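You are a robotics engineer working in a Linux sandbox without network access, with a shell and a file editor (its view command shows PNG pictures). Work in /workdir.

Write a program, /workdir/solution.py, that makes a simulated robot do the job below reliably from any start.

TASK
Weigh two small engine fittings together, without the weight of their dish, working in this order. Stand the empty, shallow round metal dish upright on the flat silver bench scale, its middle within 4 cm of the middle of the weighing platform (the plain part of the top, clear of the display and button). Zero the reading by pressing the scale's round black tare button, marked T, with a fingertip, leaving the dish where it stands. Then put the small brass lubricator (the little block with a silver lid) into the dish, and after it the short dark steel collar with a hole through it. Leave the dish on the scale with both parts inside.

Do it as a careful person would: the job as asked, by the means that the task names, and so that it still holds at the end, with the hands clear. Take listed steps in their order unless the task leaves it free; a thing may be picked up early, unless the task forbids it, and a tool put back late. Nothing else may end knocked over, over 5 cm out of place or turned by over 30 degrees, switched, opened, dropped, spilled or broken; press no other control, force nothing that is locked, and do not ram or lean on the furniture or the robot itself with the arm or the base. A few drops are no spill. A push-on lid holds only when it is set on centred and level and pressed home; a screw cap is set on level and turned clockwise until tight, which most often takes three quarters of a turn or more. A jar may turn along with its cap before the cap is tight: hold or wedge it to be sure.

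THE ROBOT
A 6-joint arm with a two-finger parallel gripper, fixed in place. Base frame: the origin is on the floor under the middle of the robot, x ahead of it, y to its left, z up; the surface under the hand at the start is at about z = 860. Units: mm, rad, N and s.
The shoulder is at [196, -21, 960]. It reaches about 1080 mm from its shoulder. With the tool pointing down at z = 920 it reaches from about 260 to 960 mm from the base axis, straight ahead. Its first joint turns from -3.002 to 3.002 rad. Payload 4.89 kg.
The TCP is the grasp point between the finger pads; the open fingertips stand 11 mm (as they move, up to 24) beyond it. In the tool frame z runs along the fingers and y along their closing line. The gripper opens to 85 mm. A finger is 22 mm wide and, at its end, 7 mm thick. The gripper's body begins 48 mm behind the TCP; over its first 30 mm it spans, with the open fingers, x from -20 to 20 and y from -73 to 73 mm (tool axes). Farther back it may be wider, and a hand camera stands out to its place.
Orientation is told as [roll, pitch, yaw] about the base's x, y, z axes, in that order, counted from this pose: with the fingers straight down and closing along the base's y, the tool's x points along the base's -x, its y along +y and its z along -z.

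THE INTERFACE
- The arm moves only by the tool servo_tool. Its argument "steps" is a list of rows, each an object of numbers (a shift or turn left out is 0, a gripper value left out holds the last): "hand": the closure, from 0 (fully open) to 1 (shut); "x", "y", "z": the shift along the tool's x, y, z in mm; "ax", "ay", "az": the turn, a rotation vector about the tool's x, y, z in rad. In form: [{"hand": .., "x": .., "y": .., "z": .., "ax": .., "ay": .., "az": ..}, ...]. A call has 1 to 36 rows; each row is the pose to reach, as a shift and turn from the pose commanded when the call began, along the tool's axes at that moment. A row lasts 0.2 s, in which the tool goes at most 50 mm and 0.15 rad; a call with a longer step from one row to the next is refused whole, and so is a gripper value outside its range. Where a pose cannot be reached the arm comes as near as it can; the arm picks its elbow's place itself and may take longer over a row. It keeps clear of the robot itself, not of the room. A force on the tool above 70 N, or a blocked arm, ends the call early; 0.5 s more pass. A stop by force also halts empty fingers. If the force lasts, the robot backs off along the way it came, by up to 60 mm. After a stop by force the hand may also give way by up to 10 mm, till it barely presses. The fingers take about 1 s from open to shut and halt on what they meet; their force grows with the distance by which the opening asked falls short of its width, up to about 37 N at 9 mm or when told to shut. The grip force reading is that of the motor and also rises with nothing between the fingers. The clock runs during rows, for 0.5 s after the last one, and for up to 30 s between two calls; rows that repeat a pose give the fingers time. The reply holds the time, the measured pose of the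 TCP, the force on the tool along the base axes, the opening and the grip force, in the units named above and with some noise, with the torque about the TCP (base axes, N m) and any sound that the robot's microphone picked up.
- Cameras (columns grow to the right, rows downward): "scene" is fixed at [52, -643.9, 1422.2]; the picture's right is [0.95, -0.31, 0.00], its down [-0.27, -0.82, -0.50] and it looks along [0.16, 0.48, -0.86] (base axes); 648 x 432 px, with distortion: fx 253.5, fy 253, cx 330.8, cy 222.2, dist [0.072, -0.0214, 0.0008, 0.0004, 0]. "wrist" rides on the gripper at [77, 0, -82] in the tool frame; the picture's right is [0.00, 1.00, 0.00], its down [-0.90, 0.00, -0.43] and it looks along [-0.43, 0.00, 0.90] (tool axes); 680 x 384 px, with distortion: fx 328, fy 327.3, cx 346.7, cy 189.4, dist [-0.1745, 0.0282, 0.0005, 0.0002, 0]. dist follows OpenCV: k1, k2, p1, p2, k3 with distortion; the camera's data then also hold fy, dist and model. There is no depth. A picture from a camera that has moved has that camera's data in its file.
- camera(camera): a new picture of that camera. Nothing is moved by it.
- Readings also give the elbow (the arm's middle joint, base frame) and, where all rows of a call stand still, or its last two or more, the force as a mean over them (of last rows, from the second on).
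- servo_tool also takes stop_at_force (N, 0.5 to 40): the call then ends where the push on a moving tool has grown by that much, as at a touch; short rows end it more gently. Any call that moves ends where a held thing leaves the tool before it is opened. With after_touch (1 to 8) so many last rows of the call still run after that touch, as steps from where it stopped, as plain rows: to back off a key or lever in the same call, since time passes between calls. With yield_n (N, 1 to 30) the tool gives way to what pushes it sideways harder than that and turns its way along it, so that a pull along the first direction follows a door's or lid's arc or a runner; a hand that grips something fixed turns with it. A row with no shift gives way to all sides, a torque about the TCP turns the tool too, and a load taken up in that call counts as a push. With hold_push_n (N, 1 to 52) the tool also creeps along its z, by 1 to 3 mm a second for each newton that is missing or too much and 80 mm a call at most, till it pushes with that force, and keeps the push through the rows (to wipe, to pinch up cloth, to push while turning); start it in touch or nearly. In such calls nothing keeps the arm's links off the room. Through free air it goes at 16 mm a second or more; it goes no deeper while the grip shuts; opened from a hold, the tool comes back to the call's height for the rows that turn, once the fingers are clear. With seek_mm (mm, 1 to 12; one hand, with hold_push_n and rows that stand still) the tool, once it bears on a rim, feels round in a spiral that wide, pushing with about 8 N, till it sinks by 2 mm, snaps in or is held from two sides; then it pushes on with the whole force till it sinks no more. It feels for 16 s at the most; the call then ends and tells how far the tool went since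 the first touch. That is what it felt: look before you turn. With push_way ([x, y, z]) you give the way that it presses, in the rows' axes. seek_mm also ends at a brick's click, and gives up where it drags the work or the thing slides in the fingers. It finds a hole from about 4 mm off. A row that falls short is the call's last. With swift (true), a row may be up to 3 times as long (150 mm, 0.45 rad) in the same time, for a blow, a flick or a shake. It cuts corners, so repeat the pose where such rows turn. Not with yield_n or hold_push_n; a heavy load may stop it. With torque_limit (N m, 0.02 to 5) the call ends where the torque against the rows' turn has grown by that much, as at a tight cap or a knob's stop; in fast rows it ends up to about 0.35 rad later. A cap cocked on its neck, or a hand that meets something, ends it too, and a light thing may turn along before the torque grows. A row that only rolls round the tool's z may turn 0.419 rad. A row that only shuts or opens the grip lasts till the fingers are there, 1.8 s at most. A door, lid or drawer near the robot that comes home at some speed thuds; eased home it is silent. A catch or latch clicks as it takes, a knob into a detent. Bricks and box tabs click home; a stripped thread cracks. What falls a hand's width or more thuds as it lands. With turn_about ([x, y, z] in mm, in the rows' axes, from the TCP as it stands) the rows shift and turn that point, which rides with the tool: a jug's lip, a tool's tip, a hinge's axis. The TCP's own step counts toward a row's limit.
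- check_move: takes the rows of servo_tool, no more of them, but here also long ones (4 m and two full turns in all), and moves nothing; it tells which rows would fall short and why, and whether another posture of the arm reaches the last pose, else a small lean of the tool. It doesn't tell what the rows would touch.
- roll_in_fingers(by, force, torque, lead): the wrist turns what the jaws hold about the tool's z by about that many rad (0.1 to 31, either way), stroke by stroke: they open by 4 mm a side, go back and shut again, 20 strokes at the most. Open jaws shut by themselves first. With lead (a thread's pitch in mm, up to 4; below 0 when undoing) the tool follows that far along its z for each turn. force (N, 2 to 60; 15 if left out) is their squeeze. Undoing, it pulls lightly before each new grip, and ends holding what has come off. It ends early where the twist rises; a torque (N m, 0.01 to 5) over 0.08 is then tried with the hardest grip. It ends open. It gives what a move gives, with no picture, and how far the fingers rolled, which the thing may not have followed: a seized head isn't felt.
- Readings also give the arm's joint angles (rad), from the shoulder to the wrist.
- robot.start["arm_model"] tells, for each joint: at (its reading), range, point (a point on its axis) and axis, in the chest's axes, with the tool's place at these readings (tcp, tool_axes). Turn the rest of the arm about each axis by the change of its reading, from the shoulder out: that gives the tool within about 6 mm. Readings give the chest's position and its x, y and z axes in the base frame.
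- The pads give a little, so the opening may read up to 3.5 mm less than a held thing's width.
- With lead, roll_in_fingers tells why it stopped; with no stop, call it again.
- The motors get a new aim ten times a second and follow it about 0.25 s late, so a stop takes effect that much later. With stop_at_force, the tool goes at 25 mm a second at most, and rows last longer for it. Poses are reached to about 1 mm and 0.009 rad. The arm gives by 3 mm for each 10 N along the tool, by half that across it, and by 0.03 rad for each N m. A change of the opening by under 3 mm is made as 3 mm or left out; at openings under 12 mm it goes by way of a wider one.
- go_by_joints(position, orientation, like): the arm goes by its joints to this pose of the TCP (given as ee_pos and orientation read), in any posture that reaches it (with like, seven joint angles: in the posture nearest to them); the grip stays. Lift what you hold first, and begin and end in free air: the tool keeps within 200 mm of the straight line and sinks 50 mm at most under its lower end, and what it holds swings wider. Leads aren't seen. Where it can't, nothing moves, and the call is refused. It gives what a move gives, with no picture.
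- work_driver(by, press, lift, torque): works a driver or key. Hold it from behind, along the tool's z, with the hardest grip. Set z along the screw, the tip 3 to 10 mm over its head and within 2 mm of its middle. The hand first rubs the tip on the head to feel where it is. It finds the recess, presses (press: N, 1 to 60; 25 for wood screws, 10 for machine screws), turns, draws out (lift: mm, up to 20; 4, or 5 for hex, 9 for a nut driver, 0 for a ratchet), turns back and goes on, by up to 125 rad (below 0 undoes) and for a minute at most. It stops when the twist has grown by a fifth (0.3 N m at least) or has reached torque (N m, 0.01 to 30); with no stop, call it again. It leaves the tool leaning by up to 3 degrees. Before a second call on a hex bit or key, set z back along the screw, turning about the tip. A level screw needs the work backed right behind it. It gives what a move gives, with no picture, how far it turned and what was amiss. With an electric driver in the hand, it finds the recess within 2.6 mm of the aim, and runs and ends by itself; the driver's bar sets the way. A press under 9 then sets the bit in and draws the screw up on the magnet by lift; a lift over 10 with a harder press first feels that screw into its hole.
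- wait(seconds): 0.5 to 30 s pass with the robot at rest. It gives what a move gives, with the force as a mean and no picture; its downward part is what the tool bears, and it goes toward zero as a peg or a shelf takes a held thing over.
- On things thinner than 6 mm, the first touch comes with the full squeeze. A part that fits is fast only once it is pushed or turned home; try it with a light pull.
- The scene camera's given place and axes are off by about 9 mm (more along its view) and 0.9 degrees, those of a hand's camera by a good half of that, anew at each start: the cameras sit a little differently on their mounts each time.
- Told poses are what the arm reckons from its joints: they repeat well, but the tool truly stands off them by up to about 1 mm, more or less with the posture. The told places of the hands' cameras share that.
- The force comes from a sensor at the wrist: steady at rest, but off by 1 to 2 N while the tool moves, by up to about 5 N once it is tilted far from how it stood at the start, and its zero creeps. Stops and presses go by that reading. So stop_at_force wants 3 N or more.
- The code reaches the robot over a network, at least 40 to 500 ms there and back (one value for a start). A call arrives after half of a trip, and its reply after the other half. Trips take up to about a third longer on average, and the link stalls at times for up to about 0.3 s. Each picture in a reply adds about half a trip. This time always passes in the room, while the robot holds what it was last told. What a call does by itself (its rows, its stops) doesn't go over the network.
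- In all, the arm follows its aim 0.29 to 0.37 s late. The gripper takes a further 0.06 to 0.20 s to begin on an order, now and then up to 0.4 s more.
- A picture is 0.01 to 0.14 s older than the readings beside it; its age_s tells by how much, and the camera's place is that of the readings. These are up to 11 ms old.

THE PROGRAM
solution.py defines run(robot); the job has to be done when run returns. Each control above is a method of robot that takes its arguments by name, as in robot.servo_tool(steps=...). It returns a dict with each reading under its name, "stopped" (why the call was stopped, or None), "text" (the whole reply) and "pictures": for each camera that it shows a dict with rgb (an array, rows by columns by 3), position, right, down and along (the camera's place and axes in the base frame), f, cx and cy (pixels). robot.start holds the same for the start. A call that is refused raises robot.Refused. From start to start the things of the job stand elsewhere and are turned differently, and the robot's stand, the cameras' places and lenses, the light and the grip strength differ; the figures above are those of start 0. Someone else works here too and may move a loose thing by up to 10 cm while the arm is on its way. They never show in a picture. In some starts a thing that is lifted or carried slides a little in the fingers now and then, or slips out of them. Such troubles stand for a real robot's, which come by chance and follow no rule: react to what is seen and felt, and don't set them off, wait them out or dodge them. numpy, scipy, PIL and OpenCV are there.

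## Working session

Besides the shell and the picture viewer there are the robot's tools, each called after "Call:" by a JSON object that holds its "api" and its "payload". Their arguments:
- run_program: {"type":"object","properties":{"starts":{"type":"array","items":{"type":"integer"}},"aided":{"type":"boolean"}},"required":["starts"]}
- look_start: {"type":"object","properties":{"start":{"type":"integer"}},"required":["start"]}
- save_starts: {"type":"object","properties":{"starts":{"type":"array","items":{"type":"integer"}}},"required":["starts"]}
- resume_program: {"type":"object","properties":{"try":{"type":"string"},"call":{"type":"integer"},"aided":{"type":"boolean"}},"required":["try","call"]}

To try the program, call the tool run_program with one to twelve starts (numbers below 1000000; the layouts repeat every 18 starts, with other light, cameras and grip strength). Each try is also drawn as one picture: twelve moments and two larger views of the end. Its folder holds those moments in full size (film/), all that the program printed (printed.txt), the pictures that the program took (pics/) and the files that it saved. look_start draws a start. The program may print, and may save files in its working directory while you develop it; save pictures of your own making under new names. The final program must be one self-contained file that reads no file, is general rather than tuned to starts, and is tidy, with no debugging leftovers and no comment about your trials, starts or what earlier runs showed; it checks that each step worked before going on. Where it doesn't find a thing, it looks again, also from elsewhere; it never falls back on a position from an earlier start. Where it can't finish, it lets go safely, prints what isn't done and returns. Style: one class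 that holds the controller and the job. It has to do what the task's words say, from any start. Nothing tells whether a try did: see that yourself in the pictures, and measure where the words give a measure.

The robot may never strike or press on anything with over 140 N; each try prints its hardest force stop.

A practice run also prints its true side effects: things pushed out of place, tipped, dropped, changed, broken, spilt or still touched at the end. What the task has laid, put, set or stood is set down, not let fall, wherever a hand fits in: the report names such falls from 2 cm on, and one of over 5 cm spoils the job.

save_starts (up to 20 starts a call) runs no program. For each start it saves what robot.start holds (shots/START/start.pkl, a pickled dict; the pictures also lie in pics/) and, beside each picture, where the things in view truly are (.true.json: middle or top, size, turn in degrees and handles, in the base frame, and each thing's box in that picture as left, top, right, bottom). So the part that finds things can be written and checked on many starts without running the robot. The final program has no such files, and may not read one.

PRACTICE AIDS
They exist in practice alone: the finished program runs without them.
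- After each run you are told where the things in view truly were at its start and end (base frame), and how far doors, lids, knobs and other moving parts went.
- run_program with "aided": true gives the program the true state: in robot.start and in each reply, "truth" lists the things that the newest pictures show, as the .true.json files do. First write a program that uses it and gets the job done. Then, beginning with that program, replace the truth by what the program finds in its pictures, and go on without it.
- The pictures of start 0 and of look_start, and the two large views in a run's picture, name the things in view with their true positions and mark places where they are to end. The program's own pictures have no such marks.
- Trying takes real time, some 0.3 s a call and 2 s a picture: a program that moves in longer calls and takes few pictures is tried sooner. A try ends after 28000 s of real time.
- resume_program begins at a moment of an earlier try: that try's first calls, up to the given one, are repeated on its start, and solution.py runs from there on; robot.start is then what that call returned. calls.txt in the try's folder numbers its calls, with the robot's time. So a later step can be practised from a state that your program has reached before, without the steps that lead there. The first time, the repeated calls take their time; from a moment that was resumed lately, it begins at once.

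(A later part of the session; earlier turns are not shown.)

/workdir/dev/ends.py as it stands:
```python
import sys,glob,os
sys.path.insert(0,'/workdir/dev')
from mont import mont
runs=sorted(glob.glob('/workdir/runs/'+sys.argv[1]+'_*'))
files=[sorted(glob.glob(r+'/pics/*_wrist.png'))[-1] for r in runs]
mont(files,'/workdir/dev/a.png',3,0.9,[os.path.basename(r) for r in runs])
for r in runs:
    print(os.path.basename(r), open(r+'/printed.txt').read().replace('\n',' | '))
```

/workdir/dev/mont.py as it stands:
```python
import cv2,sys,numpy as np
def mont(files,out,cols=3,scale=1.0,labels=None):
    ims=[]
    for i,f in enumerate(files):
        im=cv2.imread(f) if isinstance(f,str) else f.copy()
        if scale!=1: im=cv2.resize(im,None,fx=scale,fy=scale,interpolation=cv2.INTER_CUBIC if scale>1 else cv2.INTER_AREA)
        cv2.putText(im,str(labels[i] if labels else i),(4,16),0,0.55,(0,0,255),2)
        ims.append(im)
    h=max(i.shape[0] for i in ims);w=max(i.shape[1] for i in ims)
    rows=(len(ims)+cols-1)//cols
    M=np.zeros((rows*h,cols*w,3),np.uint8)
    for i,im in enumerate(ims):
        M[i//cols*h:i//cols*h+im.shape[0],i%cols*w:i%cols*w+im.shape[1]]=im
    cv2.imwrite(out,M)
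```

View /workdir/dev/a.png

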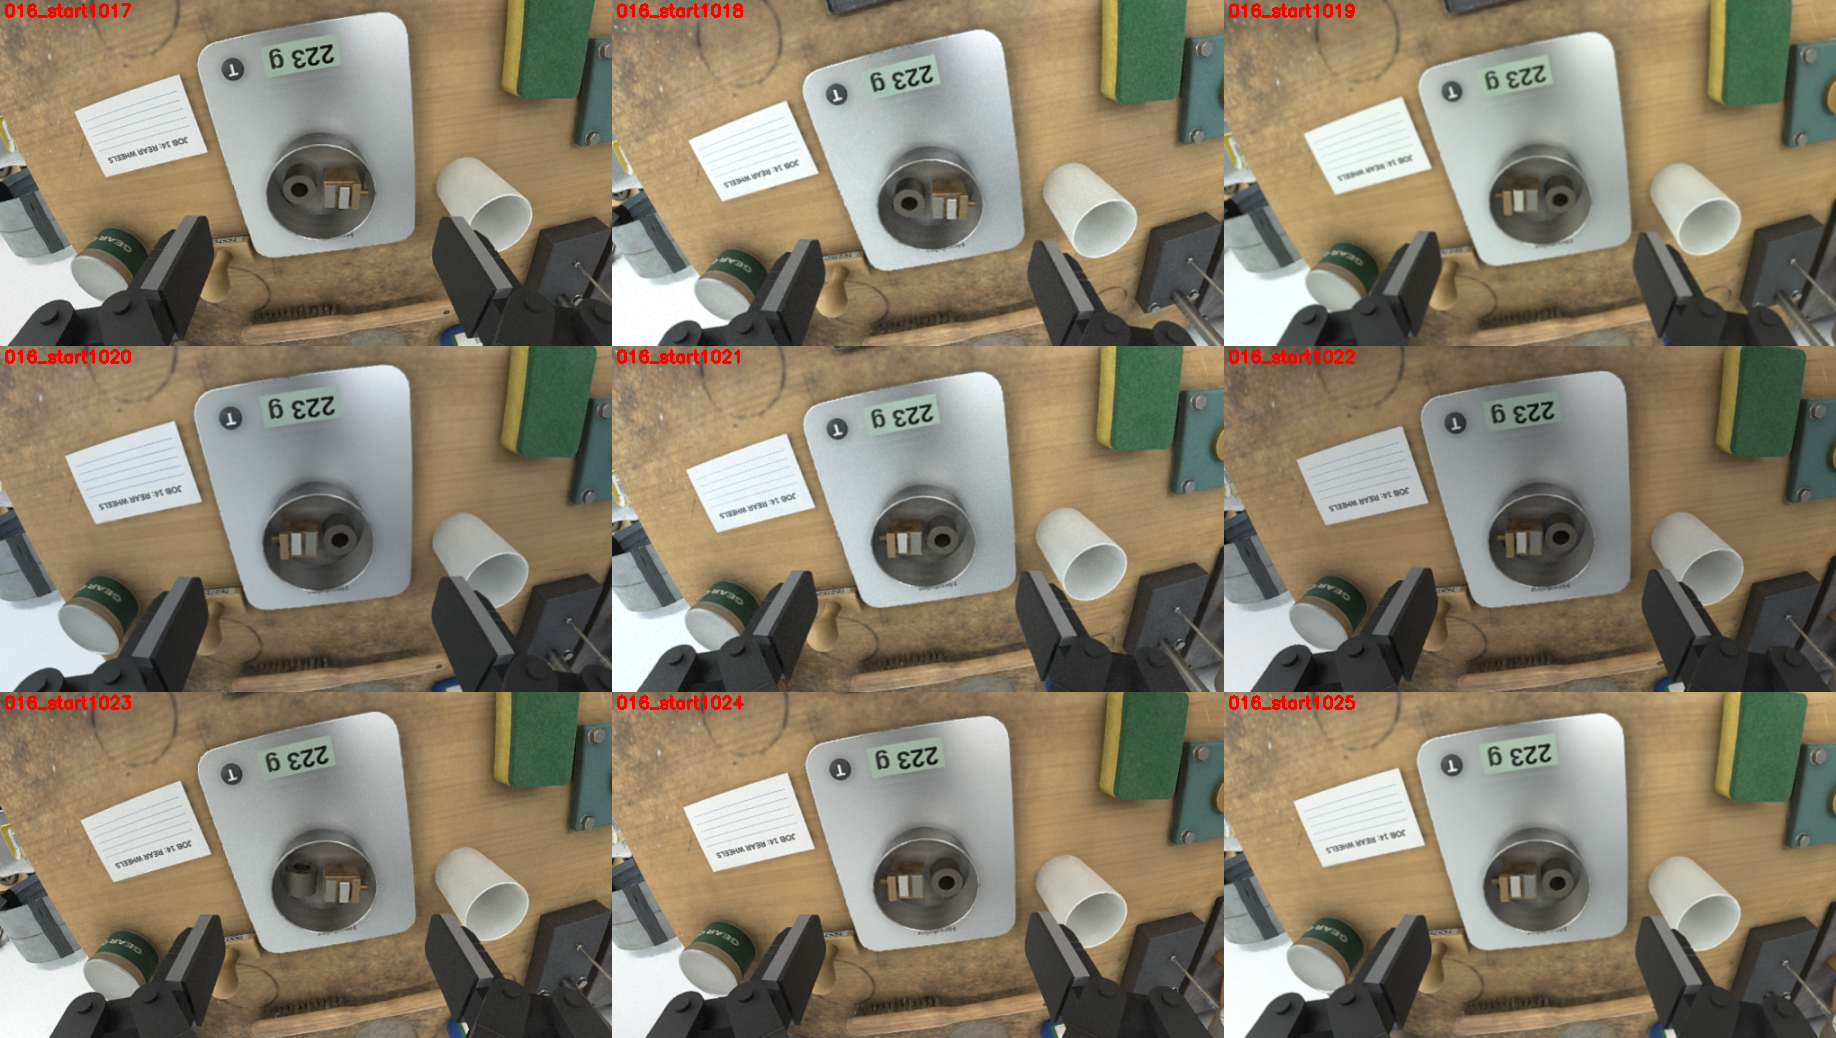

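View /workdir/runs/016_start1023/film.png

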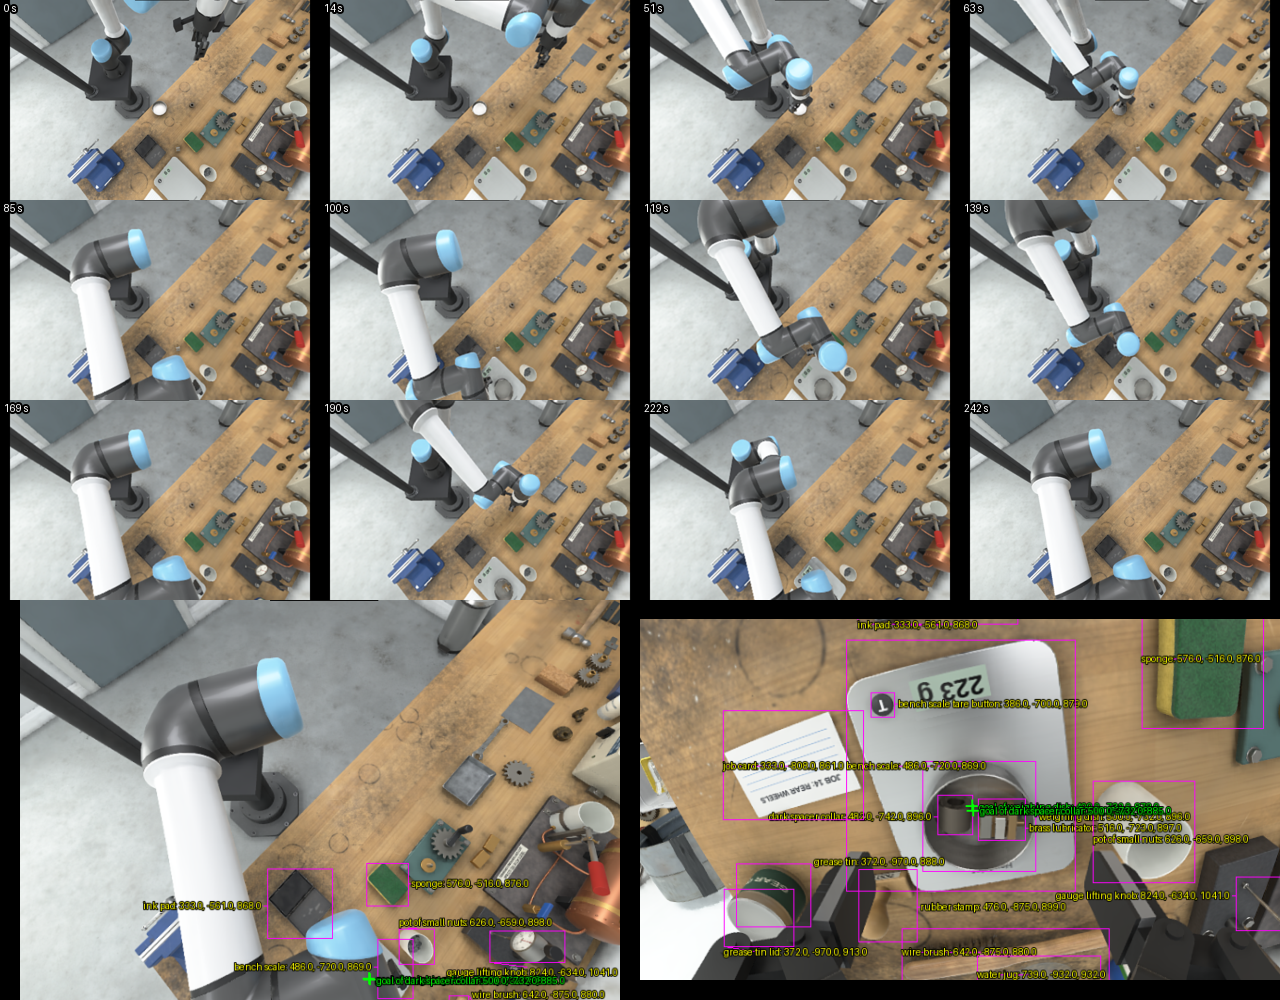

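Call:
{"api": "run_program", "payload": {"starts": [50417,73120,128455,204786,311209,387654,450031,562978,640113,718264,853390,967502], "aided": false}}

```text
start 50417: the program ran to its end; ended at 194 s after 74 calls; force stops 0; side effects: none; picture: runs/017_start50417/film.png
truly, at the start (base frame, mm): weighing dish middle [488.0, -399.0, 878.0], turned -157.0 degrees; bench scale pan top [504.0, -710.0, 878.0], turned -137.0 degrees; bench scale tare button middle [393.0, -672.0, 879.0], slid to -0.0 (shut 0.0, open 2.0); brass lubricator middle [272.0, -410.0, 875.0], turned 68.0 degrees; dark spacer collar middle [715.0, -301.0, 871.0], turned 51.0 degrees; ink pad middle [348.0, -530.0, 868.0], turned -137.0 degrees; vice jaw middle [71.0, -557.0, 930.0], slid to 0.0 (shut 0.0, open 80.0); sponge middle [593.0, -499.0, 876.0]; vice screw bar middle [20.0, -502.0, 906.0], turned to 0.0 degrees (shut 0.0, open 200.0); bench scale middle [492.0, -697.0, 869.0], turned -137.0 degrees; job card middle [334.0, -777.0, 861.0], turned -134.0 degrees; pot of small nuts middle [635.0, -645.0, 898.0], turned -137.0 degrees
truly, at the end (base frame, mm): weighing dish middle [504.0, -710.0, 896.0], turned -171.0 degrees; bench scale pan top [504.0, -710.0, 878.0], turned -137.0 degrees; bench scale tare button middle [393.0, -672.0, 879.0], slid to -0.0 (shut 0.0, open 2.0); brass lubricator middle [488.0, -721.0, 897.0], turned 125.0 degrees; dark spacer collar middle [516.0, -700.0, 893.0], turned 121.0 degrees; bench scale middle [492.0, -697.0, 869.0], turned -137.0 degrees; pot of small nuts middle [635.0, -645.0, 898.0], turned -137.0 degrees; rubber stamp middle [473.0, -852.0, 899.0], turned -137.0 degrees; job card middle [334.0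, -777.0, 861.0], turned -134.0 degrees; sponge middle [593.0, -499.0, 876.0]; ink pad middle [348.0, -530.0, 868.0], turned -137.0 degrees; wire brush middle [639.0, -861.0, 880.0], turned -133.0 degrees; grease tin lid middle [364.0, -941.0, 913.0], turned -117.0 degrees; grease tin middle [364.0, -941.0, 888.0], turned -117.0 degrees; gauge lifting knob middle [834.0, -630.0, 1041.0], slid to -0.0 (shut 0.0, open 24.0); water jug middle [732.0, -924.0, 932.0], turned -137.0 degrees
truly, parts that move: bench scale tare button slides from 0 (shut) to 2 (open) mm: -0 at the start, -0 to 0.9 on the way, -0 at the end; vice jaw slides from 0 (shut) to 80 (open) mm: 0 at the start, 0 to 0 on the way, 0 at the end; vice screw bar turns from 0 (shut) to 200 (open) degrees: 0 at the start, 0 to 0 on the way, 0 at the end; mesh rig crank turns from 0 (shut) to 360 (open) degrees: 0 at the start, 0 to 0 on the way, 0 at the end; gauge needle turns from 0 (shut) to 350 (open) degrees: -0 at the start, -0 to -0 on the way, -0 at the end; gauge lifting knob slides from 0 (shut) to 24 (open) mm: -0 at the start, -0 to -0 on the way, -0 at the end; let-off valve turns from 0 (shut) to 90 (open) degrees: 0 at the start, 0 to 0 on the way, 0 at the end
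Done: stand the dish on the scale
Done: zero the reading
Done: put the lubricator into the dish
Done: put the collar into the dish

start 73120: the program ran to its end; ended at 182 s after 74 calls; force stops 0; side effects: none; picture: runs/017_start73120/film.png
truly, at the start (base frame, mm): weighing dish middle [484.0, -252.0, 878.0], turned -87.0 degrees; bench scale pan top [368.0, -760.0, 878.0], turned -141.0 degrees; bench scale tare button middle [259.0, -714.0, 879.0], slid to -0.0 (shut 0.0, open 2.0); brass lubricator middle [288.0, -480.0, 875.0], turned -34.0 degrees; dark spacer collar middle [505.0, -426.0, 871.0], turned 154.0 degrees
truly, at the end (base frame, mm): weighing dish middle [368.0, -761.0, 896.0], turned -116.0 degrees; bench scale pan top [368.0, -760.0, 878.0], turned -141.0 degrees; bench scale tare button middle [259.0, -714.0, 879.0], slid to -0.0 (shut 0.0, open 2.0); brass lubricator middle [385.0, -753.0, 897.0], turned -64.0 degrees; dark spacer collar middle [350.0, -767.0, 893.0], turned -141.0 degrees; bench scale middle [356.0, -746.0, 869.0], turned -141.0 degrees; pot of small nuts middle [503.0, -704.0, 898.0], turned -141.0 degrees; rubber stamp middle [326.0, -899.0, 899.0], turned -141.0 degrees; job card middle [193.0, -815.0, 861.0], turned -138.0 degrees; sponge middle [471.0, -555.0, 876.0]; ink pad middle [225.0, -569.0, 868.0], turned -141.0 degrees; wire brush middle [491.0, -920.0, 880.0], turned -137.0 degrees; grease tin lid middle [212.0, -980.0, 913.0], turned -121.0 degrees; grease tin middle [212.0, -980.0, 888.0], turned -121.0 degrees; gauge lifting knob middle [702.0, -704.0, 1041.0], slid to -0.0 (shut 0.0, open 24.0); primer tin lid middle [281.0, -1065.0, 913.0], turned -121.0 degrees
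truly, parts that move: bench scale tare button slides from 0 (shut) to 2 (open) mm: -0 at the start, -0 to 0.8 on the way, -0 at the end; vice jaw slides from 0 (shut) to 80 (open) mm: 0 at the start, 0 to 0 on the way, 0 at the end; vice screw bar turns from 0 (shut) to 200 (open) degrees: 0 at the start, 0 to 0 on the way, 0 at the end; mesh rig crank turns from 0 (shut) to 360 (open) degrees: 0 at the start, 0 to 0 on the way, 0 at the end; test pump lever turns from 0 (shut) to 40 (open) degrees: -0 at the start, -0 to -0 on the way, -0 at the end; gauge lifting knob slides from 0 (shut) to 24 (open) mm: -0 at the start, -0 to -0 on the way, -0 at the end; pump ram slides from 0 (shut) to 32 (open) mm: 0 at the start, 0 to 0 on the way, 0 at the end; let-off valve turns from 0 (shut) to 90 (open) degrees: 0 at the start, 0 to 0 on the way, 0 at the end
Done: stand the dish on the scale
Done: zero the reading
Done: put the lubricator into the dish
Done: put the collar into the dish

start 128455: the program ran to its end; ended at 178 s after 74 calls; force stops 0; side effects: none; picture: runs/017_start128455/film.png
truly, at the start (base frame, mm): weighing dish middle [412.0, -259.0, 878.0], turned 153.0 degrees; bench scale pan top [421.0, -719.0, 878.0], turned -141.0 degrees; bench scale tare button middle [313.0, -673.0, 879.0], slid to -0.0 (shut 0.0, open 2.0); brass lubricator middle [579.0, -377.0, 875.0], turned -86.0 degrees; dark spacer collar middle [740.0, -295.0, 871.0], turned 138.0 degrees; vice jaw middle [1.0, -535.0, 930.0], slid to 0.0 (shut 0.0, open 80.0); ink pad middle [279.0, -528.0, 868.0], turned -141.0 degrees; vice screw bar middle [-46.0, -477.0, 906.0], turned to 0.0 degrees (shut 0.0, open 200.0); job card middle [247.0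, -774.0, 861.0], turned -138.0 degrees
truly, at the end (base frame, mm): weighing dish middle [421.0, -719.0, 896.0], turned 127.0 degrees; bench scale pan top [421.0, -719.0, 878.0], turned -141.0 degrees; bench scale tare button middle [313.0, -673.0, 879.0], slid to -0.0 (shut 0.0, open 2.0); brass lubricator middle [436.0, -709.0, 897.0], turned -60.0 degrees; dark spacer collar middle [403.0, -727.0, 893.0], turned 148.0 degrees; bench scale middle [410.0, -705.0, 869.0], turned -141.0 degrees; pot of small nuts middle [557.0, -663.0, 898.0], turned -141.0 degrees; rubber stamp middle [380.0, -858.0, 899.0], turned -141.0 degrees; job card middle [247.0, -774.0, 861.0], turned -138.0 degrees; sponge middle [526.0, -514.0, 876.0]; ink pad middle [279.0, -528.0, 868.0], turned -141.0 degrees; wire brush middle [545.0, -879.0, 880.0], turned -137.0 degrees; grease tin lid middle [265.0, -939.0, 913.0], turned -121.0 degrees; grease tin middle [265.0, -939.0, 888.0], turned -121.0 degrees; gauge lifting knob middle [756.0, -663.0, 1041.0], slid to -0.0 (shut 0.0, open 24.0); primer tin lid middle [334.0, -1024.0, 913.0], turned -121.0 degrees
truly, parts that move: bench scale tare button slides from 0 (shut) to 2 (open) mm: -0 at the start, -0 to 1.6 on the way, -0 at the end; vice jaw slides from 0 (shut) to 80 (open) mm: 0 at the start, 0 to 0 on the way, 0 at the end; vice screw bar turns from 0 (shut) to 200 (open) degrees: 0 at the start, 0 to 0 on the way, 0 at the end; mesh rig crank turns from 0 (shut) to 360 (open) degrees: 0 at the start, 0 to 0 on the way, 0 at the end; gauge lifting knob slides from 0 (shut) to 24 (open) mm: -0 at the start, -0 to -0 on the way, -0 at the end; let-off valve turns from 0 (shut) to 90 (open) degrees: 0 at the start, 0 to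 0 on the way, 0 at the end; pump ram slides from 0 (shut) to 32 (open) mm: 0 at the start, 0 to 0 on the way, 0 at the end
Done: stand the dish on the scale
Done: zero the reading
Done: put the lubricator into the dish
Done: put the collar into the dish

start 204786: the program ran to its end; ended at 174 s after 74 calls; force stops 0; side effects: none; picture: runs/017_start204786/film.png
truly, at the start (base frame, mm): weighing dish middle [478.0, -156.0, 878.0], turned 22.0 degrees; bench scale pan top [532.0, -650.0, 878.0], turned -132.0 degrees; brass lubricator middle [644.0, -186.0, 875.0], turned -105.0 degrees; dark spacer collar middle [596.0, -209.0, 871.0], turned -31.0 degrees
truly, at the end (base frame, mm): weighing dish middle [532.0, -650.0, 896.0], turned -10.0 degrees; bench scale pan top [532.0, -650.0, 878.0], turned -132.0 degrees; bench scale tare button middle [418.0, -621.0, 879.0], slid to -0.0 (shut 0.0, open 2.0); brass lubricator middle [548.0, -637.0, 897.0], turned -51.0 degrees; dark spacer collar middle [518.0, -660.0, 893.0], turned 24.0 degrees; bench scale middle [518.0, -638.0, 869.0], turned -132.0 degrees; pot of small nuts middle [657.0, -575.0, 898.0], turned -132.0 degrees; rubber stamp middle [512.0, -794.0, 899.0], turned -132.0 degrees; job card middle [367.0, -731.0, 861.0], turned -129.0 degrees; sponge middle [603.0, -432.0, 876.0]; ink pad middle [362.0, -483.0, 868.0], turned -132.0 degrees; wire brush middle [678.0, -790.0, 880.0], turned -128.0 degrees; grease tin lid middle [411.0, -892.0, 913.0], turned -112.0 degrees; grease tin middle [411.0, -892.0, 888.0], turned -112.0 degrees; gauge lifting knob middle [854.0, -544.0, 1041.0], slid to -0.0 (shut 0.0, open 24.0); primer tin lid middle [492.0,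 -965.0, 913.0], turned -112.0 degrees
truly, parts that move: vice jaw slides from 0 (shut) to 80 (open) mm: 0 at the start, 0 to 0 on the way, 0 at the end; vice screw bar turns from 0 (shut) to 200 (open) degrees: 0 at the start, 0 to 0 on the way, 0 at the end; bench scale tare button slides from 0 (shut) to 2 (open) mm: -0 at the start, -0 to 1.6 on the way, -0 at the end; mesh rig crank turns from 0 (shut) to 360 (open) degrees: 0 at the start, 0 to 0 on the way, 0 at the end; test pump lever turns from 0 (shut) to 40 (open) degrees: -0 at the start, -0 to -0 on the way, -0 at the end; pump ram slides from 0 (shut) to 32 (open) mm: 0 at the start, 0 to 0 on the way, 0 at the end; gauge lifting knob slides from 0 (shut) to 24 (open) mm: -0 at the start, -0 to -0 on the way, -0 at the end; let-off valve turns from 0 (shut) to 90 (open) degrees: 0 at the start, 0 to 0 on the way, 0 at the end
Done: stand the dish on the scale
Done: zero the reading
Done: put the lubricator into the dish
Done: put the collar into the dish

start 311209: the program ran to its end; ended at 179 s after 74 calls; force stops 0; side effects: none; picture: runs/017_start311209/film.png
truly, at the start (base frame, mm): weighing dish middle [412.0, -259.0, 878.0], turned 153.0 degrees; bench scale pan top [421.0, -719.0, 878.0], turned -141.0 degrees; bench scale tare button middle [313.0, -673.0, 879.0], slid to -0.0 (shut 0.0, open 2.0); brass lubricator middle [579.0, -377.0, 875.0], turned -86.0 degrees; dark spacer collar middle [740.0, -295.0, 871.0], turned 138.0 degrees; sponge middle [526.0, -514.0, 876.0]; ink pad middle [279.0, -528.0, 868.0], turned -141.0 degrees; pot of small nuts middle [557.0, -663.0, 898.0], turned -141.0 degrees; mesh rig crank middle [723.0, -425.0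, 900.0], turned to 0.0 degrees (shut 0.0, open 360.0); bench scale middle [410.0, -705.0, 869.0], turned -141.0 degrees; gauge lifting knob middle [756.0, -663.0, 1041.0], slid to -0.0 (shut 0.0, open 24.0)
truly, at the end (base frame, mm): weighing dish middle [422.0, -720.0, 896.0], turned 127.0 degrees; bench scale pan top [421.0, -719.0, 878.0], turned -141.0 degrees; bench scale tare button middle [313.0, -673.0, 879.0], slid to -0.0 (shut 0.0, open 2.0); brass lubricator middle [439.0, -709.0, 897.0], turned -59.0 degrees; dark spacer collar middle [406.0, -729.0, 893.0], turned 152.0 degrees; bench scale middle [410.0, -705.0, 869.0], turned -141.0 degrees; pot of small nuts middle [557.0, -663.0, 898.0], turned -141.0 degrees; rubber stamp middle [380.0, -858.0, 899.0], turned -141.0 degrees; job card middle [247.0, -774.0, 861.0], turned -138.0 degrees; sponge middle [526.0, -514.0, 876.0]; ink pad middle [279.0, -528.0, 868.0], turned -141.0 degrees; wire brush middle [545.0, -879.0, 880.0], turned -137.0 degrees; grease tin lid middle [265.0, -939.0, 913.0], turned -121.0 degrees; grease tin middle [265.0, -939.0, 888.0], turned -121.0 degrees; gauge lifting knob middle [756.0, -663.0, 1041.0], slid to -0.0 (shut 0.0, open 24.0); water jug middle [634.0, -949.0, 932.0], turned -141.0 degrees
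truly, parts that move: bench scale tare button slides from 0 (shut) to 2 (open) mm: -0 at the start, -0 to 1.2 on the way, -0 at the end; mesh rig crank turns from 0 (shut) to 360 (open) degrees: 0 at the start, 0 to 0 on the way, 0 at the end; gauge lifting knob slides from 0 (shut) to 24 (open) mm: -0 at the start, -0 to -0 on the way, -0 at the end; vice jaw slides from 0 (shut) to 80 (open) mm: 0 at the start, 0 to 0 on the way, 0 at the end; vice screw bar turns from 0 (shut) to 200 (open) degrees: 0 at the start, 0 to 0 on the way, 0 at the end; test pump lever turns from 0 (shut) to 40 (open) degrees: -0 at the start, -0 to -0 on the way, -0 at the end; let-off valve turns from 0 (shut) to 90 (open) degrees: 0 at the start, 0 to 0 on the way, 0 at the end; pump ram slides from 0 (shut) to 32 (open) mm: 0 at the start, 0 to 0 on the way, 0 at the end
Done: stand the dish on the scale
Done: zero the reading
Done: put the lubricator into the dish
Done: put the collar into the dish

start 387654: the program ran to its end; ended at 189 s after 78 calls; force stops 0; side effects: none; picture: runs/017_start387654/film.png
truly, at the start (base frame, mm): weighing dish middle [568.0, -209.0, 878.0], turned -71.0 degrees; bench scale pan top [533.0, -716.0, 878.0], turned -135.0 degrees; bench scale tare button middle [421.0, -680.0, 879.0], slid to -0.0 (shut 0.0, open 2.0); brass lubricator middle [325.0, -391.0, 875.0], turned 101.0 degrees; dark spacer collar middle [714.0, -108.0, 871.0], turned 20.0 degrees; ink pad middle [373.0, -539.0, 868.0], turned -135.0 degrees; sponge middle [618.0, -502.0, 876.0]
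truly, at the end (base frame, mm): weighing dish middle [534.0, -716.0, 896.0], turned -104.0 degrees; bench scale pan top [533.0, -716.0, 878.0], turned -135.0 degrees; bench scale tare button middle [421.0, -680.0, 879.0], slid to -0.0 (shut 0.0, open 2.0); brass lubricator middle [517.0, -729.0, 897.0], turned 127.0 degrees; dark spacer collar middle [549.0, -705.0, 893.0], turned 74.0 degrees; bench scale middle [521.0, -703.0, 869.0], turned -135.0 degrees; pot of small nuts middle [662.0, -648.0, 898.0], turned -135.0 degrees; rubber stamp middle [505.0, -858.0, 899.0], turned -135.0 degrees; job card middle [364.0, -787.0, 861.0], turned -132.0 degrees; sponge middle [618.0, -502.0, 876.0]; ink pad middle [373.0, -539.0, 868.0], turned -135.0 degrees; wire brush middle [671.0, -863.0, 880.0], turned -131.0 degrees; grease tin lid middle [399.0, -950.0, 913.0], turned -115.0 degrees; grease tin middle [399.0, -950.0, 888.0], turned -115.0 degrees; gauge lifting knob middle [861.0, -629.0, 1041.0], slid to -0.0 (shut 0.0, open 24.0); primer tin lid middle [476.0, -1028.0, 913.0], turned -115.0 degrees
truly, parts that move: bench scale tare button slides from 0 (shut) to 2 (open) mm: -0 at the start, -0 to 1.2 on the way, -0 at the end; vice jaw slides from 0 (shut) to 80 (open) mm: 0 at the start, 0 to 0 on the way, 0 at the end; vice screw bar turns from 0 (shut) to 200 (open) degrees: 0 at the start, 0 to 0 on the way, 0 at the end; mesh rig crank turns from 0 (shut) to 360 (open) degrees: 0 at the start, 0 to 0 on the way, 0 at the end; gauge needle turns from 0 (shut) to 350 (open) degrees: -0 at the start, -0 to -0 on the way, -0 at the end; gauge lifting knob slides from 0 (shut) to 24 (open) mm: -0 at the start, -0 to -0 on the way, -0 at the end; top tool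 chest drawer slides from 0 (shut) to 375 (open) mm: 0 at the start, 0 to 0 on the way, 0 at the end; second tool chest drawer slides from 0 (shut) to 375 (open) mm: 0 at the start, 0 to 0 on the way, 0 at the end
Done: stand the dish on the scale
Done: zero the reading
Done: put the lubricator into the dish
Done: put the collar into the dish

start 450031: the program ran to its end; ended at 177 s after 74 calls; force stops 0; side effects: none; picture: runs/017_start450031/film.png
truly, at the start (base frame, mm): weighing dish middle [313.0, -342.0, 878.0], turned -103.0 degrees; bench scale pan top [420.0, -716.0, 878.0], turned -139.0 degrees; bench scale tare button middle [311.0, -673.0, 879.0], slid to -0.0 (shut 0.0, open 2.0); brass lubricator middle [352.0, -439.0, 875.0], turned 74.0 degrees; dark spacer collar middle [484.0, -229.0, 871.0], turned -21.0 degrees; vice jaw middle [-5.0, -543.0, 930.0], slid to 0.0 (shut 0.0, open 80.0); ink pad middle [272.0, -528.0, 868.0], turned -139.0 degrees; vice screw bar middle [-54.0, -486.0, 906.0], turned to 0.0 degrees (shut 0.0, open 200.0)
truly, at the end (base frame, mm): weighing dish middle [421.0, -716.0, 896.0], turned -115.0 degrees; bench scale pan top [420.0, -716.0, 878.0], turned -139.0 degrees; bench scale tare button middle [311.0, -673.0, 879.0], slid to -0.0 (shut 0.0, open 2.0); brass lubricator middle [404.0, -725.0, 897.0], turned 119.0 degrees; dark spacer collar middle [436.0, -706.0, 893.0], turned 44.0 degrees; bench scale middle [408.0, -702.0, 869.0], turned -139.0 degrees; pot of small nuts middle [554.0, -656.0, 898.0], turned -139.0 degrees; rubber stamp middle [383.0, -856.0, 899.0], turned -139.0 degrees; job card middle [247.0, -775.0, 861.0], turned -136.0 degrees; sponge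 middle [519.0, -508.0, 876.0]; ink pad middle [272.0, -528.0, 868.0], turned -139.0 degrees; wire brush middle [548.0, -872.0, 880.0], turned -135.0 degrees; grease tin lid middle [270.0, -940.0, 913.0], turned -119.0 degrees; grease tin middle [270.0, -940.0, 888.0], turned -119.0 degrees; gauge lifting knob middle [753.0, -650.0, 1041.0], slid to -0.0 (shut 0.0, open 24.0); primer tin lid middle [342.0, -1023.0, 913.0], turned -119.0 degrees
truly, parts that move: bench scale tare button slides from 0 (shut) to 2 (open) mm: -0 at the start, -0 to 1.6 on the way, -0 at the end; vice jaw slides from 0 (shut) to 80 (open) mm: 0 at the start, 0 to 0 on the way, 0 at the end; vice screw bar turns from 0 (shut) to 200 (open) degrees: 0 at the start, 0 to 0 on the way, 0 at the end; mesh rig crank turns from 0 (shut) to 360 (open) degrees: 0 at the start, 0 to 0 on the way, 0 at the end; gauge lifting knob slides from 0 (shut) to 24 (open) mm: -0 at the start, -0 to -0 on the way, -0 at the end; let-off valve turns from 0 (shut) to 90 (open) degrees: 0 at the start, 0 to 0 on the way, 0 at the end; pump ram slides from 0 (shut) to 32 (open) mm: 0 at the start, 0 to 0 on the way, 0 at the end
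Done: stand the dish on the scale
Done: zero the reading
Done: put the lubricator into the dish
Done: put the collar into the dish

start 562978: the program ran to its end; ended at 190 s after 74 calls; force stops 0; side effects: none; picture: runs/017_start562978/film.png
truly, at the start (base frame, mm): weighing dish middle [353.0, -309.0, 878.0], turned 123.0 degrees; bench scale pan top [487.0, -664.0, 878.0], turned -131.0 degrees; bench scale tare button middle [372.0, -638.0, 879.0], slid to -0.0 (shut 0.0, open 2.0); brass lubricator middle [522.0, -338.0, 875.0], turned 28.0 degrees; dark spacer collar middle [590.0, -302.0, 871.0], turned -129.0 degrees; vice jaw middle [40.0, -558.0, 930.0], slid to 0.0 (shut 0.0, open 80.0); ink pad middle [313.0, -502.0, 868.0], turned -131.0 degrees; vice screw bar middle [-17.0, -509.0, 906.0], turned to 0.0 degrees (shut 0.0, open 200.0); sponge middle [553.0, -445.0, 876.0]; job card middle [324.0, -749.0, 861.0], turned -128.0 degrees; bench scale middle [473.0, -653.0, 869.0], turned -131.0 degrees
truly, at the end (base frame, mm): weighing dish middle [487.0, -664.0, 896.0], turned 110.0 degrees; bench scale pan top [487.0, -664.0, 878.0], turned -131.0 degrees; bench scale tare button middle [372.0, -638.0, 879.0], slid to -0.0 (shut 0.0, open 2.0); brass lubricator middle [504.0, -651.0, 897.0], turned -54.0 degrees; dark spacer collar middle [471.0, -671.0, 893.0], turned -69.0 degrees; bench scale middle [473.0, -653.0, 869.0], turned -131.0 degrees; pot of small nuts middle [610.0, -586.0, 898.0], turned -131.0 degrees; rubber stamp middle [471.0, -809.0, 899.0], turned -131.0 degrees; job card middle [324.0, -749.0, 861.0], turned -128.0 degrees; sponge middle [553.0, -445.0, 876.0]; ink pad middle [313.0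, -502.0, 868.0], turned -131.0 degrees; wire brush middle [637.0, -800.0, 880.0], turned -127.0 degrees; grease tin lid middle [372.0, -909.0, 913.0], turned -111.0 degrees; grease tin middle [372.0, -909.0, 888.0], turned -111.0 degrees; gauge lifting knob middle [806.0, -550.0, 1041.0], slid to -0.0 (shut 0.0, open 24.0); primer tin lid middle [455.0, -980.0, 913.0], turned -111.0 degrees
truly, parts that move: bench scale tare button slides from 0 (shut) to 2 (open) mm: -0 at the start, -0 to 1.6 on the way, -0 at the end; vice jaw slides from 0 (shut) to 80 (open) mm: 0 at the start, 0 to 0 on the way, 0 at the end; vice screw bar turns from 0 (shut) to 200 (open) degrees: 0 at the start, 0 to 0 on the way, 0 at the end; mesh rig crank turns from 0 (shut) to 360 (open) degrees: 0 at the start, 0 to 0 on the way, 0 at the end; test pump lever turns from 0 (shut) to 40 (open) degrees: -0 at the start, -0 to -0 on the way, -0 at the end; pump ram slides from 0 (shut) to 32 (open) mm: 0 at the start, 0 to 0 on the way, 0 at the end; gauge lifting knob slides from 0 (shut) to 24 (open) mm: -0 at the start, -0 to -0 on the way, -0 at the end; gauge needle turns from 0 (shut) to 350 (open) degrees: -0 at the start, -0 to -0 on the way, -0 at the end
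Done: stand the dish on the scale
Done: zero the reading
Done: put the lubricator into the dish
Done: put the collar into the dish

start 640113: the program ran to its end; ended at 189 s after 78 calls; force stops 0; side effects: none; picture: runs/017_start640113/film.png
truly, at the start (base frame, mm): weighing dish middle [387.0, -321.0, 878.0], turned -112.0 degrees; bench scale pan top [499.0, -732.0, 878.0], turned -133.0 degrees; bench scale tare button middle [386.0, -700.0, 879.0], slid to -0.0 (shut 0.0, open 2.0); brass lubricator middle [484.0, -544.0, 875.0], turned 8.0 degrees; dark spacer collar middle [587.0, -302.0, 871.0], turned 6.0 degrees; ink pad middle [333.0, -561.0, 868.0], turned -133.0 degrees; sponge middle [576.0, -516.0, 876.0]; vice jaw middle [58.0, -603.0, 930.0], slid to 0.0 (shut 0.0, open 80.0)
truly, at the end (base frame, mm): weighing dish middle [499.0, -732.0, 896.0], turned -126.0 degrees; bench scale pan top [499.0, -732.0, 878.0], turned -133.0 degrees; bench scale tare button middle [386.0, -700.0, 879.0], slid to -0.0 (shut 0.0, open 2.0); brass lubricator middle [515.0, -721.0, 897.0], turned -56.0 degrees; dark spacer collar middle [484.0, -741.0, 893.0], turned 66.0 degrees; bench scale middle [486.0, -720.0, 869.0], turned -133.0 degrees; pot of small nuts middle [626.0, -659.0, 898.0], turned -133.0 degrees; rubber stamp middle [476.0, -875.0, 899.0], turned -133.0 degrees; job card middle [333.0, -808.0, 861.0], turned -130.0 degrees; sponge middle [576.0, -516.0, 876.0]; ink pad middle [333.0, -561.0, 868.0], turned -133.0 degrees; wire brush middle [642.0, -875.0, 880.0], turned -129.0 degrees; grease tin lid middle [372.0, -970.0, 913.0], turned -113.0 degrees; grease tin middle [372.0, -970.0, 888.0], turned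 -113.0 degrees; gauge lifting knob middle [824.0, -634.0, 1041.0], slid to -0.0 (shut 0.0, open 24.0); primer tin lid middle [452.0, -1046.0, 913.0], turned -113.0 degrees
truly, parts that move: bench scale tare button slides from 0 (shut) to 2 (open) mm: -0 at the start, -0 to 1.4 on the way, -0 at the end; vice jaw slides from 0 (shut) to 80 (open) mm: 0 at the start, 0 to 0 on the way, 0 at the end; vice screw bar turns from 0 (shut) to 200 (open) degrees: 0 at the start, 0 to 0 on the way, 0 at the end; mesh rig crank turns from 0 (shut) to 360 (open) degrees: 0 at the start, 0 to 0 on the way, 0 at the end; top tool chest drawer slides from 0 (shut) to 375 (open) mm: 0 at the start, 0 to 0 on the way, 0 at the end; gauge lifting knob slides from 0 (shut) to 24 (open) mm: -0 at the start, -0 to -0 on the way, -0 at the end; second tool chest drawer slides from 0 (shut) to 375 (open) mm: 0 at the start, 0 to 0 on the way, 0 at the end
Done: stand the dish on the scale
Done: zero the reading
Done: put the lubricator into the dish
Done: put the collar into the dish

start 718264: the program ran to its end; ended at 194 s after 74 calls; force stops 0; side effects: none; picture: runs/017_start718264/film.png
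truly, at the start (base frame, mm): weighing dish middle [353.0, -309.0, 878.0], turned 123.0 degrees; bench scale pan top [487.0, -664.0, 878.0], turned -131.0 degrees; brass lubricator middle [522.0, -338.0, 875.0], turned 28.0 degrees; dark spacer collar middle [590.0, -302.0, 871.0], turned -129.0 degrees; steel parts tray middle [823.0, -123.0, 871.0], turned -131.0 degrees; mesh rig crank middle [731.0, -322.0, 900.0], turned to 0.0 degrees (shut 0.0, open 360.0); 15 mm spanner middle [921.0, 37.0, 864.0], turned -129.0 degrees
truly, at the end (base frame, mm): weighing dish middle [487.0, -664.0, 896.0], turned 111.0 degrees; bench scale pan top [487.0, -664.0, 878.0], turned -131.0 degrees; bench scale tare button middle [372.0, -638.0, 879.0], slid to -0.0 (shut 0.0, open 2.0); brass lubricator middle [503.0, -652.0, 897.0], turned -54.0 degrees; dark spacer collar middle [471.0, -675.0, 893.0], turned -64.0 degrees; bench scale middle [473.0, -653.0, 869.0], turned -131.0 degrees; pot of small nuts middle [610.0, -586.0, 898.0], turned -131.0 degrees; rubber stamp middle [471.0, -809.0, 899.0], turned -131.0 degrees; job card middle [324.0, -749.0, 861.0], turned -128.0 degrees; sponge middle [553.0, -445.0, 876.0]; ink pad middle [313.0, -502.0, 868.0], turned -131.0 degrees; wire brush middle [637.0, -800.0, 880.0], turned -127.0 degrees; grease tin lid middle [372.0, -909.0, 913.0], turned -111.0 degrees; grease tin middle [372.0, -909.0, 888.0], turned -111.0 degrees; gauge lifting knob middle [806.0, -550.0, 1041.0], slid to -0.0 (shut 0.0, open 24.0); primer tin lid middle [455.0, -980.0, 913.0], turned -111.0 degrees
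truly, parts that move: mesh rig crank turns from 0 (shut) to 360 (open) degrees: 0 at the start, 0 to 0 on the way, 0 at the end; vice jaw slides from 0 (shut) to 80 (open) mm: 0 at the start, 0 to 0 on the way, 0 at the end; vice screw bar turns from 0 (shut) to 200 (open) degrees: 0 at the start, 0 to 0 on the way, 0 at the end; bench scale tare button slides from 0 (shut) to 2 (open) mm: -0 at the start, -0 to 1.7 on the way, -0 at the end; test pump lever turns from 0 (shut) to 40 (open) degrees: -0 at the start, -0 to -0 on the way, -0 at the end; pump ram slides from 0 (shut) to 32 (open) mm: 0 at the start, 0 to 0 on the way, 0 at the end; gauge lifting knob slides from 0 (shut) to 24 (open) mm: -0 at the start, -0 to -0 on the way, -0 at the end; gauge needle turns from 0 (shut) to 350 (open) degrees: -0 at the start, -0 to -0 on the way, -0 at the end
Done: stand the dish on the scale
Done: zero the reading
Done: put the lubricator into the dish
Done: put the collar into the dish

start 853390: the program ran to its end; ended at 178 s after 74 calls; force stops 0; side effects: none; picture: runs/017_start853390/film.png
truly, at the start (base frame, mm): weighing dish middle [353.0, -310.0, 878.0], turned 123.0 degrees; bench scale pan top [487.0, -665.0, 878.0], turned -131.0 degrees; bench scale tare button middle [372.0, -639.0, 879.0], slid to -0.0 (shut 0.0, open 2.0); brass lubricator middle [522.0, -339.0, 875.0], turned 28.0 degrees; dark spacer collar middle [590.0, -302.0, 871.0], turned -129.0 degrees; mesh rig crank middle [731.0, -322.0, 900.0], turned to 0.0 degrees (shut 0.0, open 360.0); sponge middle [553.0, -445.0, 876.0]; steel parts tray middle [823.0, -123.0, 871.0], turned -131.0 degrees
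truly, at the end (base frame, mm): weighing dish middle [487.0, -666.0, 896.0], turned 112.0 degrees; bench scale pan top [487.0, -665.0, 878.0], turned -131.0 degrees; bench scale tare button middle [372.0, -639.0, 879.0], slid to -0.0 (shut 0.0, open 2.0); brass lubricator middle [504.0, -654.0, 897.0], turned -54.0 degrees; dark spacer collar middle [474.0, -676.0, 893.0], turned -64.0 degrees; bench scale middle [473.0, -653.0, 869.0], turned -131.0 degrees; pot of small nuts middle [610.0, -586.0, 898.0], turned -131.0 degrees; rubber stamp middle [470.0, -809.0, 899.0], turned -131.0 degrees; job card middle [324.0, -749.0, 861.0], turned -128.0 degrees; sponge middle [553.0, -445.0, 876.0]; ink pad middle [312.0, -502.0, 868.0], turned -131.0 degrees; wire brush middle [636.0, -800.0, 880.0], turned -127.0 degrees; grease tin lid middle [372.0, -909.0, 913.0], turned -111.0 degrees; grease tin middle [372.0, -909.0, 888.0], turned -111.0 degrees; gauge lifting knob middle [806.0, -551.0, 1041.0], slid to -0.0 (shut 0.0, open 24.0); primer tin lid middle [455.0, -980.0, 913.0], turned -111.0 degrees
truly, parts that move: bench scale tare button slides from 0 (shut) to 2 (open) mm: -0 at the start, -0 to 1.6 on the way, -0 at the end; mesh rig crank turns from 0 (shut) to 360 (open) degrees: 0 at the start, 0 to 0 on the way, 0 at the end; vice jaw slides from 0 (shut) to 80 (open) mm: 0 at the start, 0 to 0 on the way, 0 at the end; vice screw bar turns from 0 (shut) to 200 (open) degrees: 0 at the start, 0 to 0 on the way, 0 at the end; test pump lever turns from 0 (shut) to 40 (open) degrees: -0 at the start, -0 to -0 on the way, -0 at the end; pump ram slides from 0 (shut) to 32 (open) mm: 0 at the start, 0 to 0 on the way, 0 at the end; gauge lifting knob slides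 from 0 (shut) to 24 (open) mm: -0 at the start, -0 to -0 on the way, -0 at the end; gauge needle turns from 0 (shut) to 350 (open) degrees: -0 at the start, -0 to -0 on the way, -0 at the end
Done: stand the dish on the scale
Done: zero the reading
Done: put the lubricator into the dish
Done: put the collar into the dish

start 967502: the program ran to its end; ended at 187 s after 82 calls; force stops 0; side effects: none; picture: runs/017_start967502/film.png
truly, at the start (base frame, mm): weighing dish middle [568.0, -159.0, 878.0], turned -177.0 degrees; bench scale pan top [481.0, -683.0, 878.0], turned -134.0 degrees; bench scale tare button middle [368.0, -650.0, 879.0], slid to -0.0 (shut 0.0, open 2.0); brass lubricator middle [396.0, -348.0, 875.0], turned -22.0 degrees; dark spacer collar middle [482.0, -421.0, 871.0], turned -63.0 degrees; ink pad middle [316.0, -510.0, 868.0], turned -134.0 degrees; vice jaw middle [41.0, -551.0, 930.0], slid to 0.0 (shut 0.0, open 80.0); sponge middle [560.0, -467.0, 876.0]
truly, at the end (base frame, mm): weighing dish middle [481.0, -683.0, 896.0], turned 144.0 degrees; bench scale pan top [481.0, -683.0, 878.0], turned -134.0 degrees; bench scale tare button middle [368.0, -650.0, 879.0], slid to -0.0 (shut 0.0, open 2.0); brass lubricator middle [497.0, -671.0, 897.0], turned -55.0 degrees; dark spacer collar middle [466.0, -693.0, 893.0], turned 17.0 degrees; bench scale middle [468.0, -670.0, 869.0], turned -134.0 degrees; pot of small nuts middle [608.0, -611.0, 898.0], turned -134.0 degrees; rubber stamp middle [456.0, -826.0, 899.0], turned -134.0 degrees; job card middle [314.0, -758.0, 861.0], turned -131.0 degrees; sponge middle [560.0, -467.0, 876.0]; ink pad middle [316.0, -510.0, 868.0], turned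 -134.0 degrees; wire brush middle [623.0, -827.0, 880.0], turned -130.0 degrees; grease tin lid middle [352.0, -920.0, 913.0], turned -114.0 degrees; grease tin middle [352.0, -920.0, 888.0], turned -114.0 degrees; gauge lifting knob middle [806.0, -587.0, 1041.0], slid to -0.0 (shut 0.0, open 24.0); primer tin lid middle [431.0, -996.0, 913.0], turned -114.0 degrees
truly, parts that move: bench scale tare button slides from 0 (shut) to 2 (open) mm: -0 at the start, -0 to 1.2 on the way, -0 at the end; vice jaw slides from 0 (shut) to 80 (open) mm: 0 at the start, 0 to 0 on the way, 0 at the end; vice screw bar turns from 0 (shut) to 200 (open) degrees: 0 at the start, 0 to 0 on the way, 0 at the end; mesh rig crank turns from 0 (shut) to 360 (open) degrees: 0 at the start, 0 to 0 on the way, 0 at the end; test pump lever turns from 0 (shut) to 40 (open) degrees: -0 at the start, -0 to -0 on the way, -0 at the end; pump ram slides from 0 (shut) to 32 (open) mm: 0 at the start, 0 to 0 on the way, 0 at the end; top tool chest drawer slides from 0 (shut) to 375 (open) mm: 0 at the start, 0 to 0 on the way, 0 at the end; gauge needle turns from 0 (shut) to 350 (open) degrees: -0 at the start, -0 to -0 on the way, -0 at the end
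Done: stand the dish on the scale
Done: zero the reading
Done: put the lubricator into the dish
Done: put the collar into the dish
```

```bash
cd /workdir && python3 dev/ends.py 017 >/dev/null; python3 - <<'E'
import glob,os,sys
sys.path.insert(0,'/workdir/dev')
from mont import mont
runs=sorted(glob.glob('/workdir/runs/017_*'))
files=[sorted(glob.glob(r+'/pics/*_wrist.png'))[-1] for r in runs]
mont(files,'/workdir/dev/a.png',4,0.7,[os.path.basename(r) for r in runs])
E
cmp dev/sol.py solution.py && md5sum solution.py; grep -nE "open\(|import os|pickle|imread|imwrite|truth|start [0-9]" solution.py; python3 -m pyflakes solution.py 2>/dev/null; awk 'length>100' solution.py | wc -l; grep -l slipped runs/01[567]_*/printed.txt
```

```text
f0205d222f16ae92e63af44b19c3e42b  solution.py
0
runs/015_start1009/printed.txt
runs/015_start1010/printed.txt
runs/015_start1011/printed.txt
runs/015_start1012/printed.txt
runs/016_start1020/printed.txt
runs/016_start1023/printed.txt
```

View /workdir/dev/a.png

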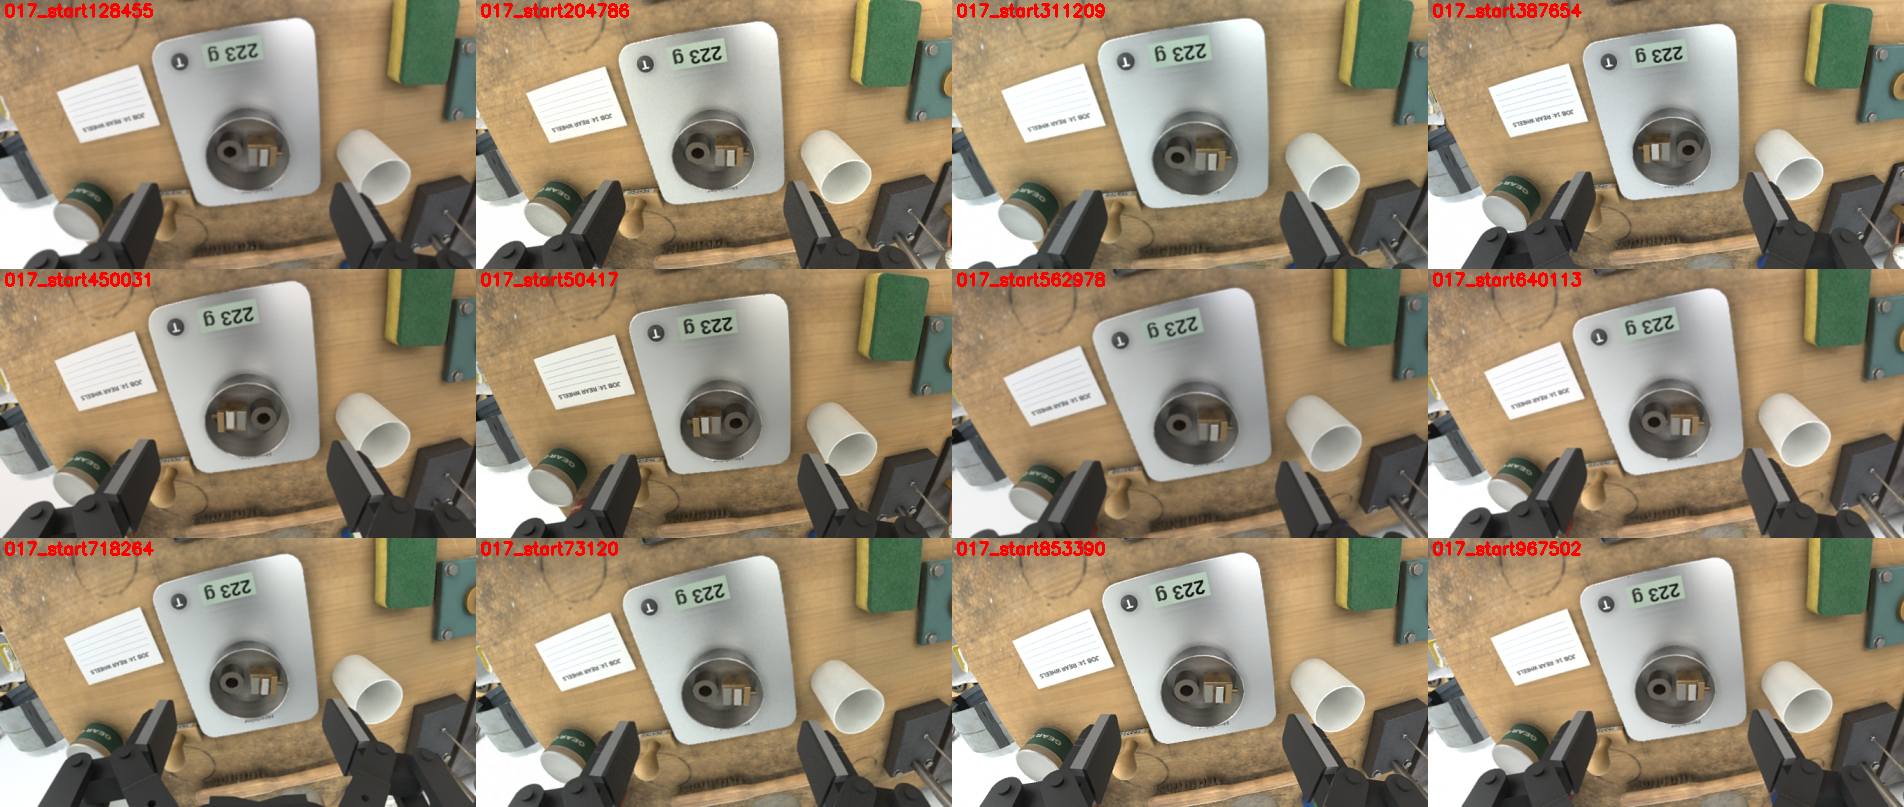

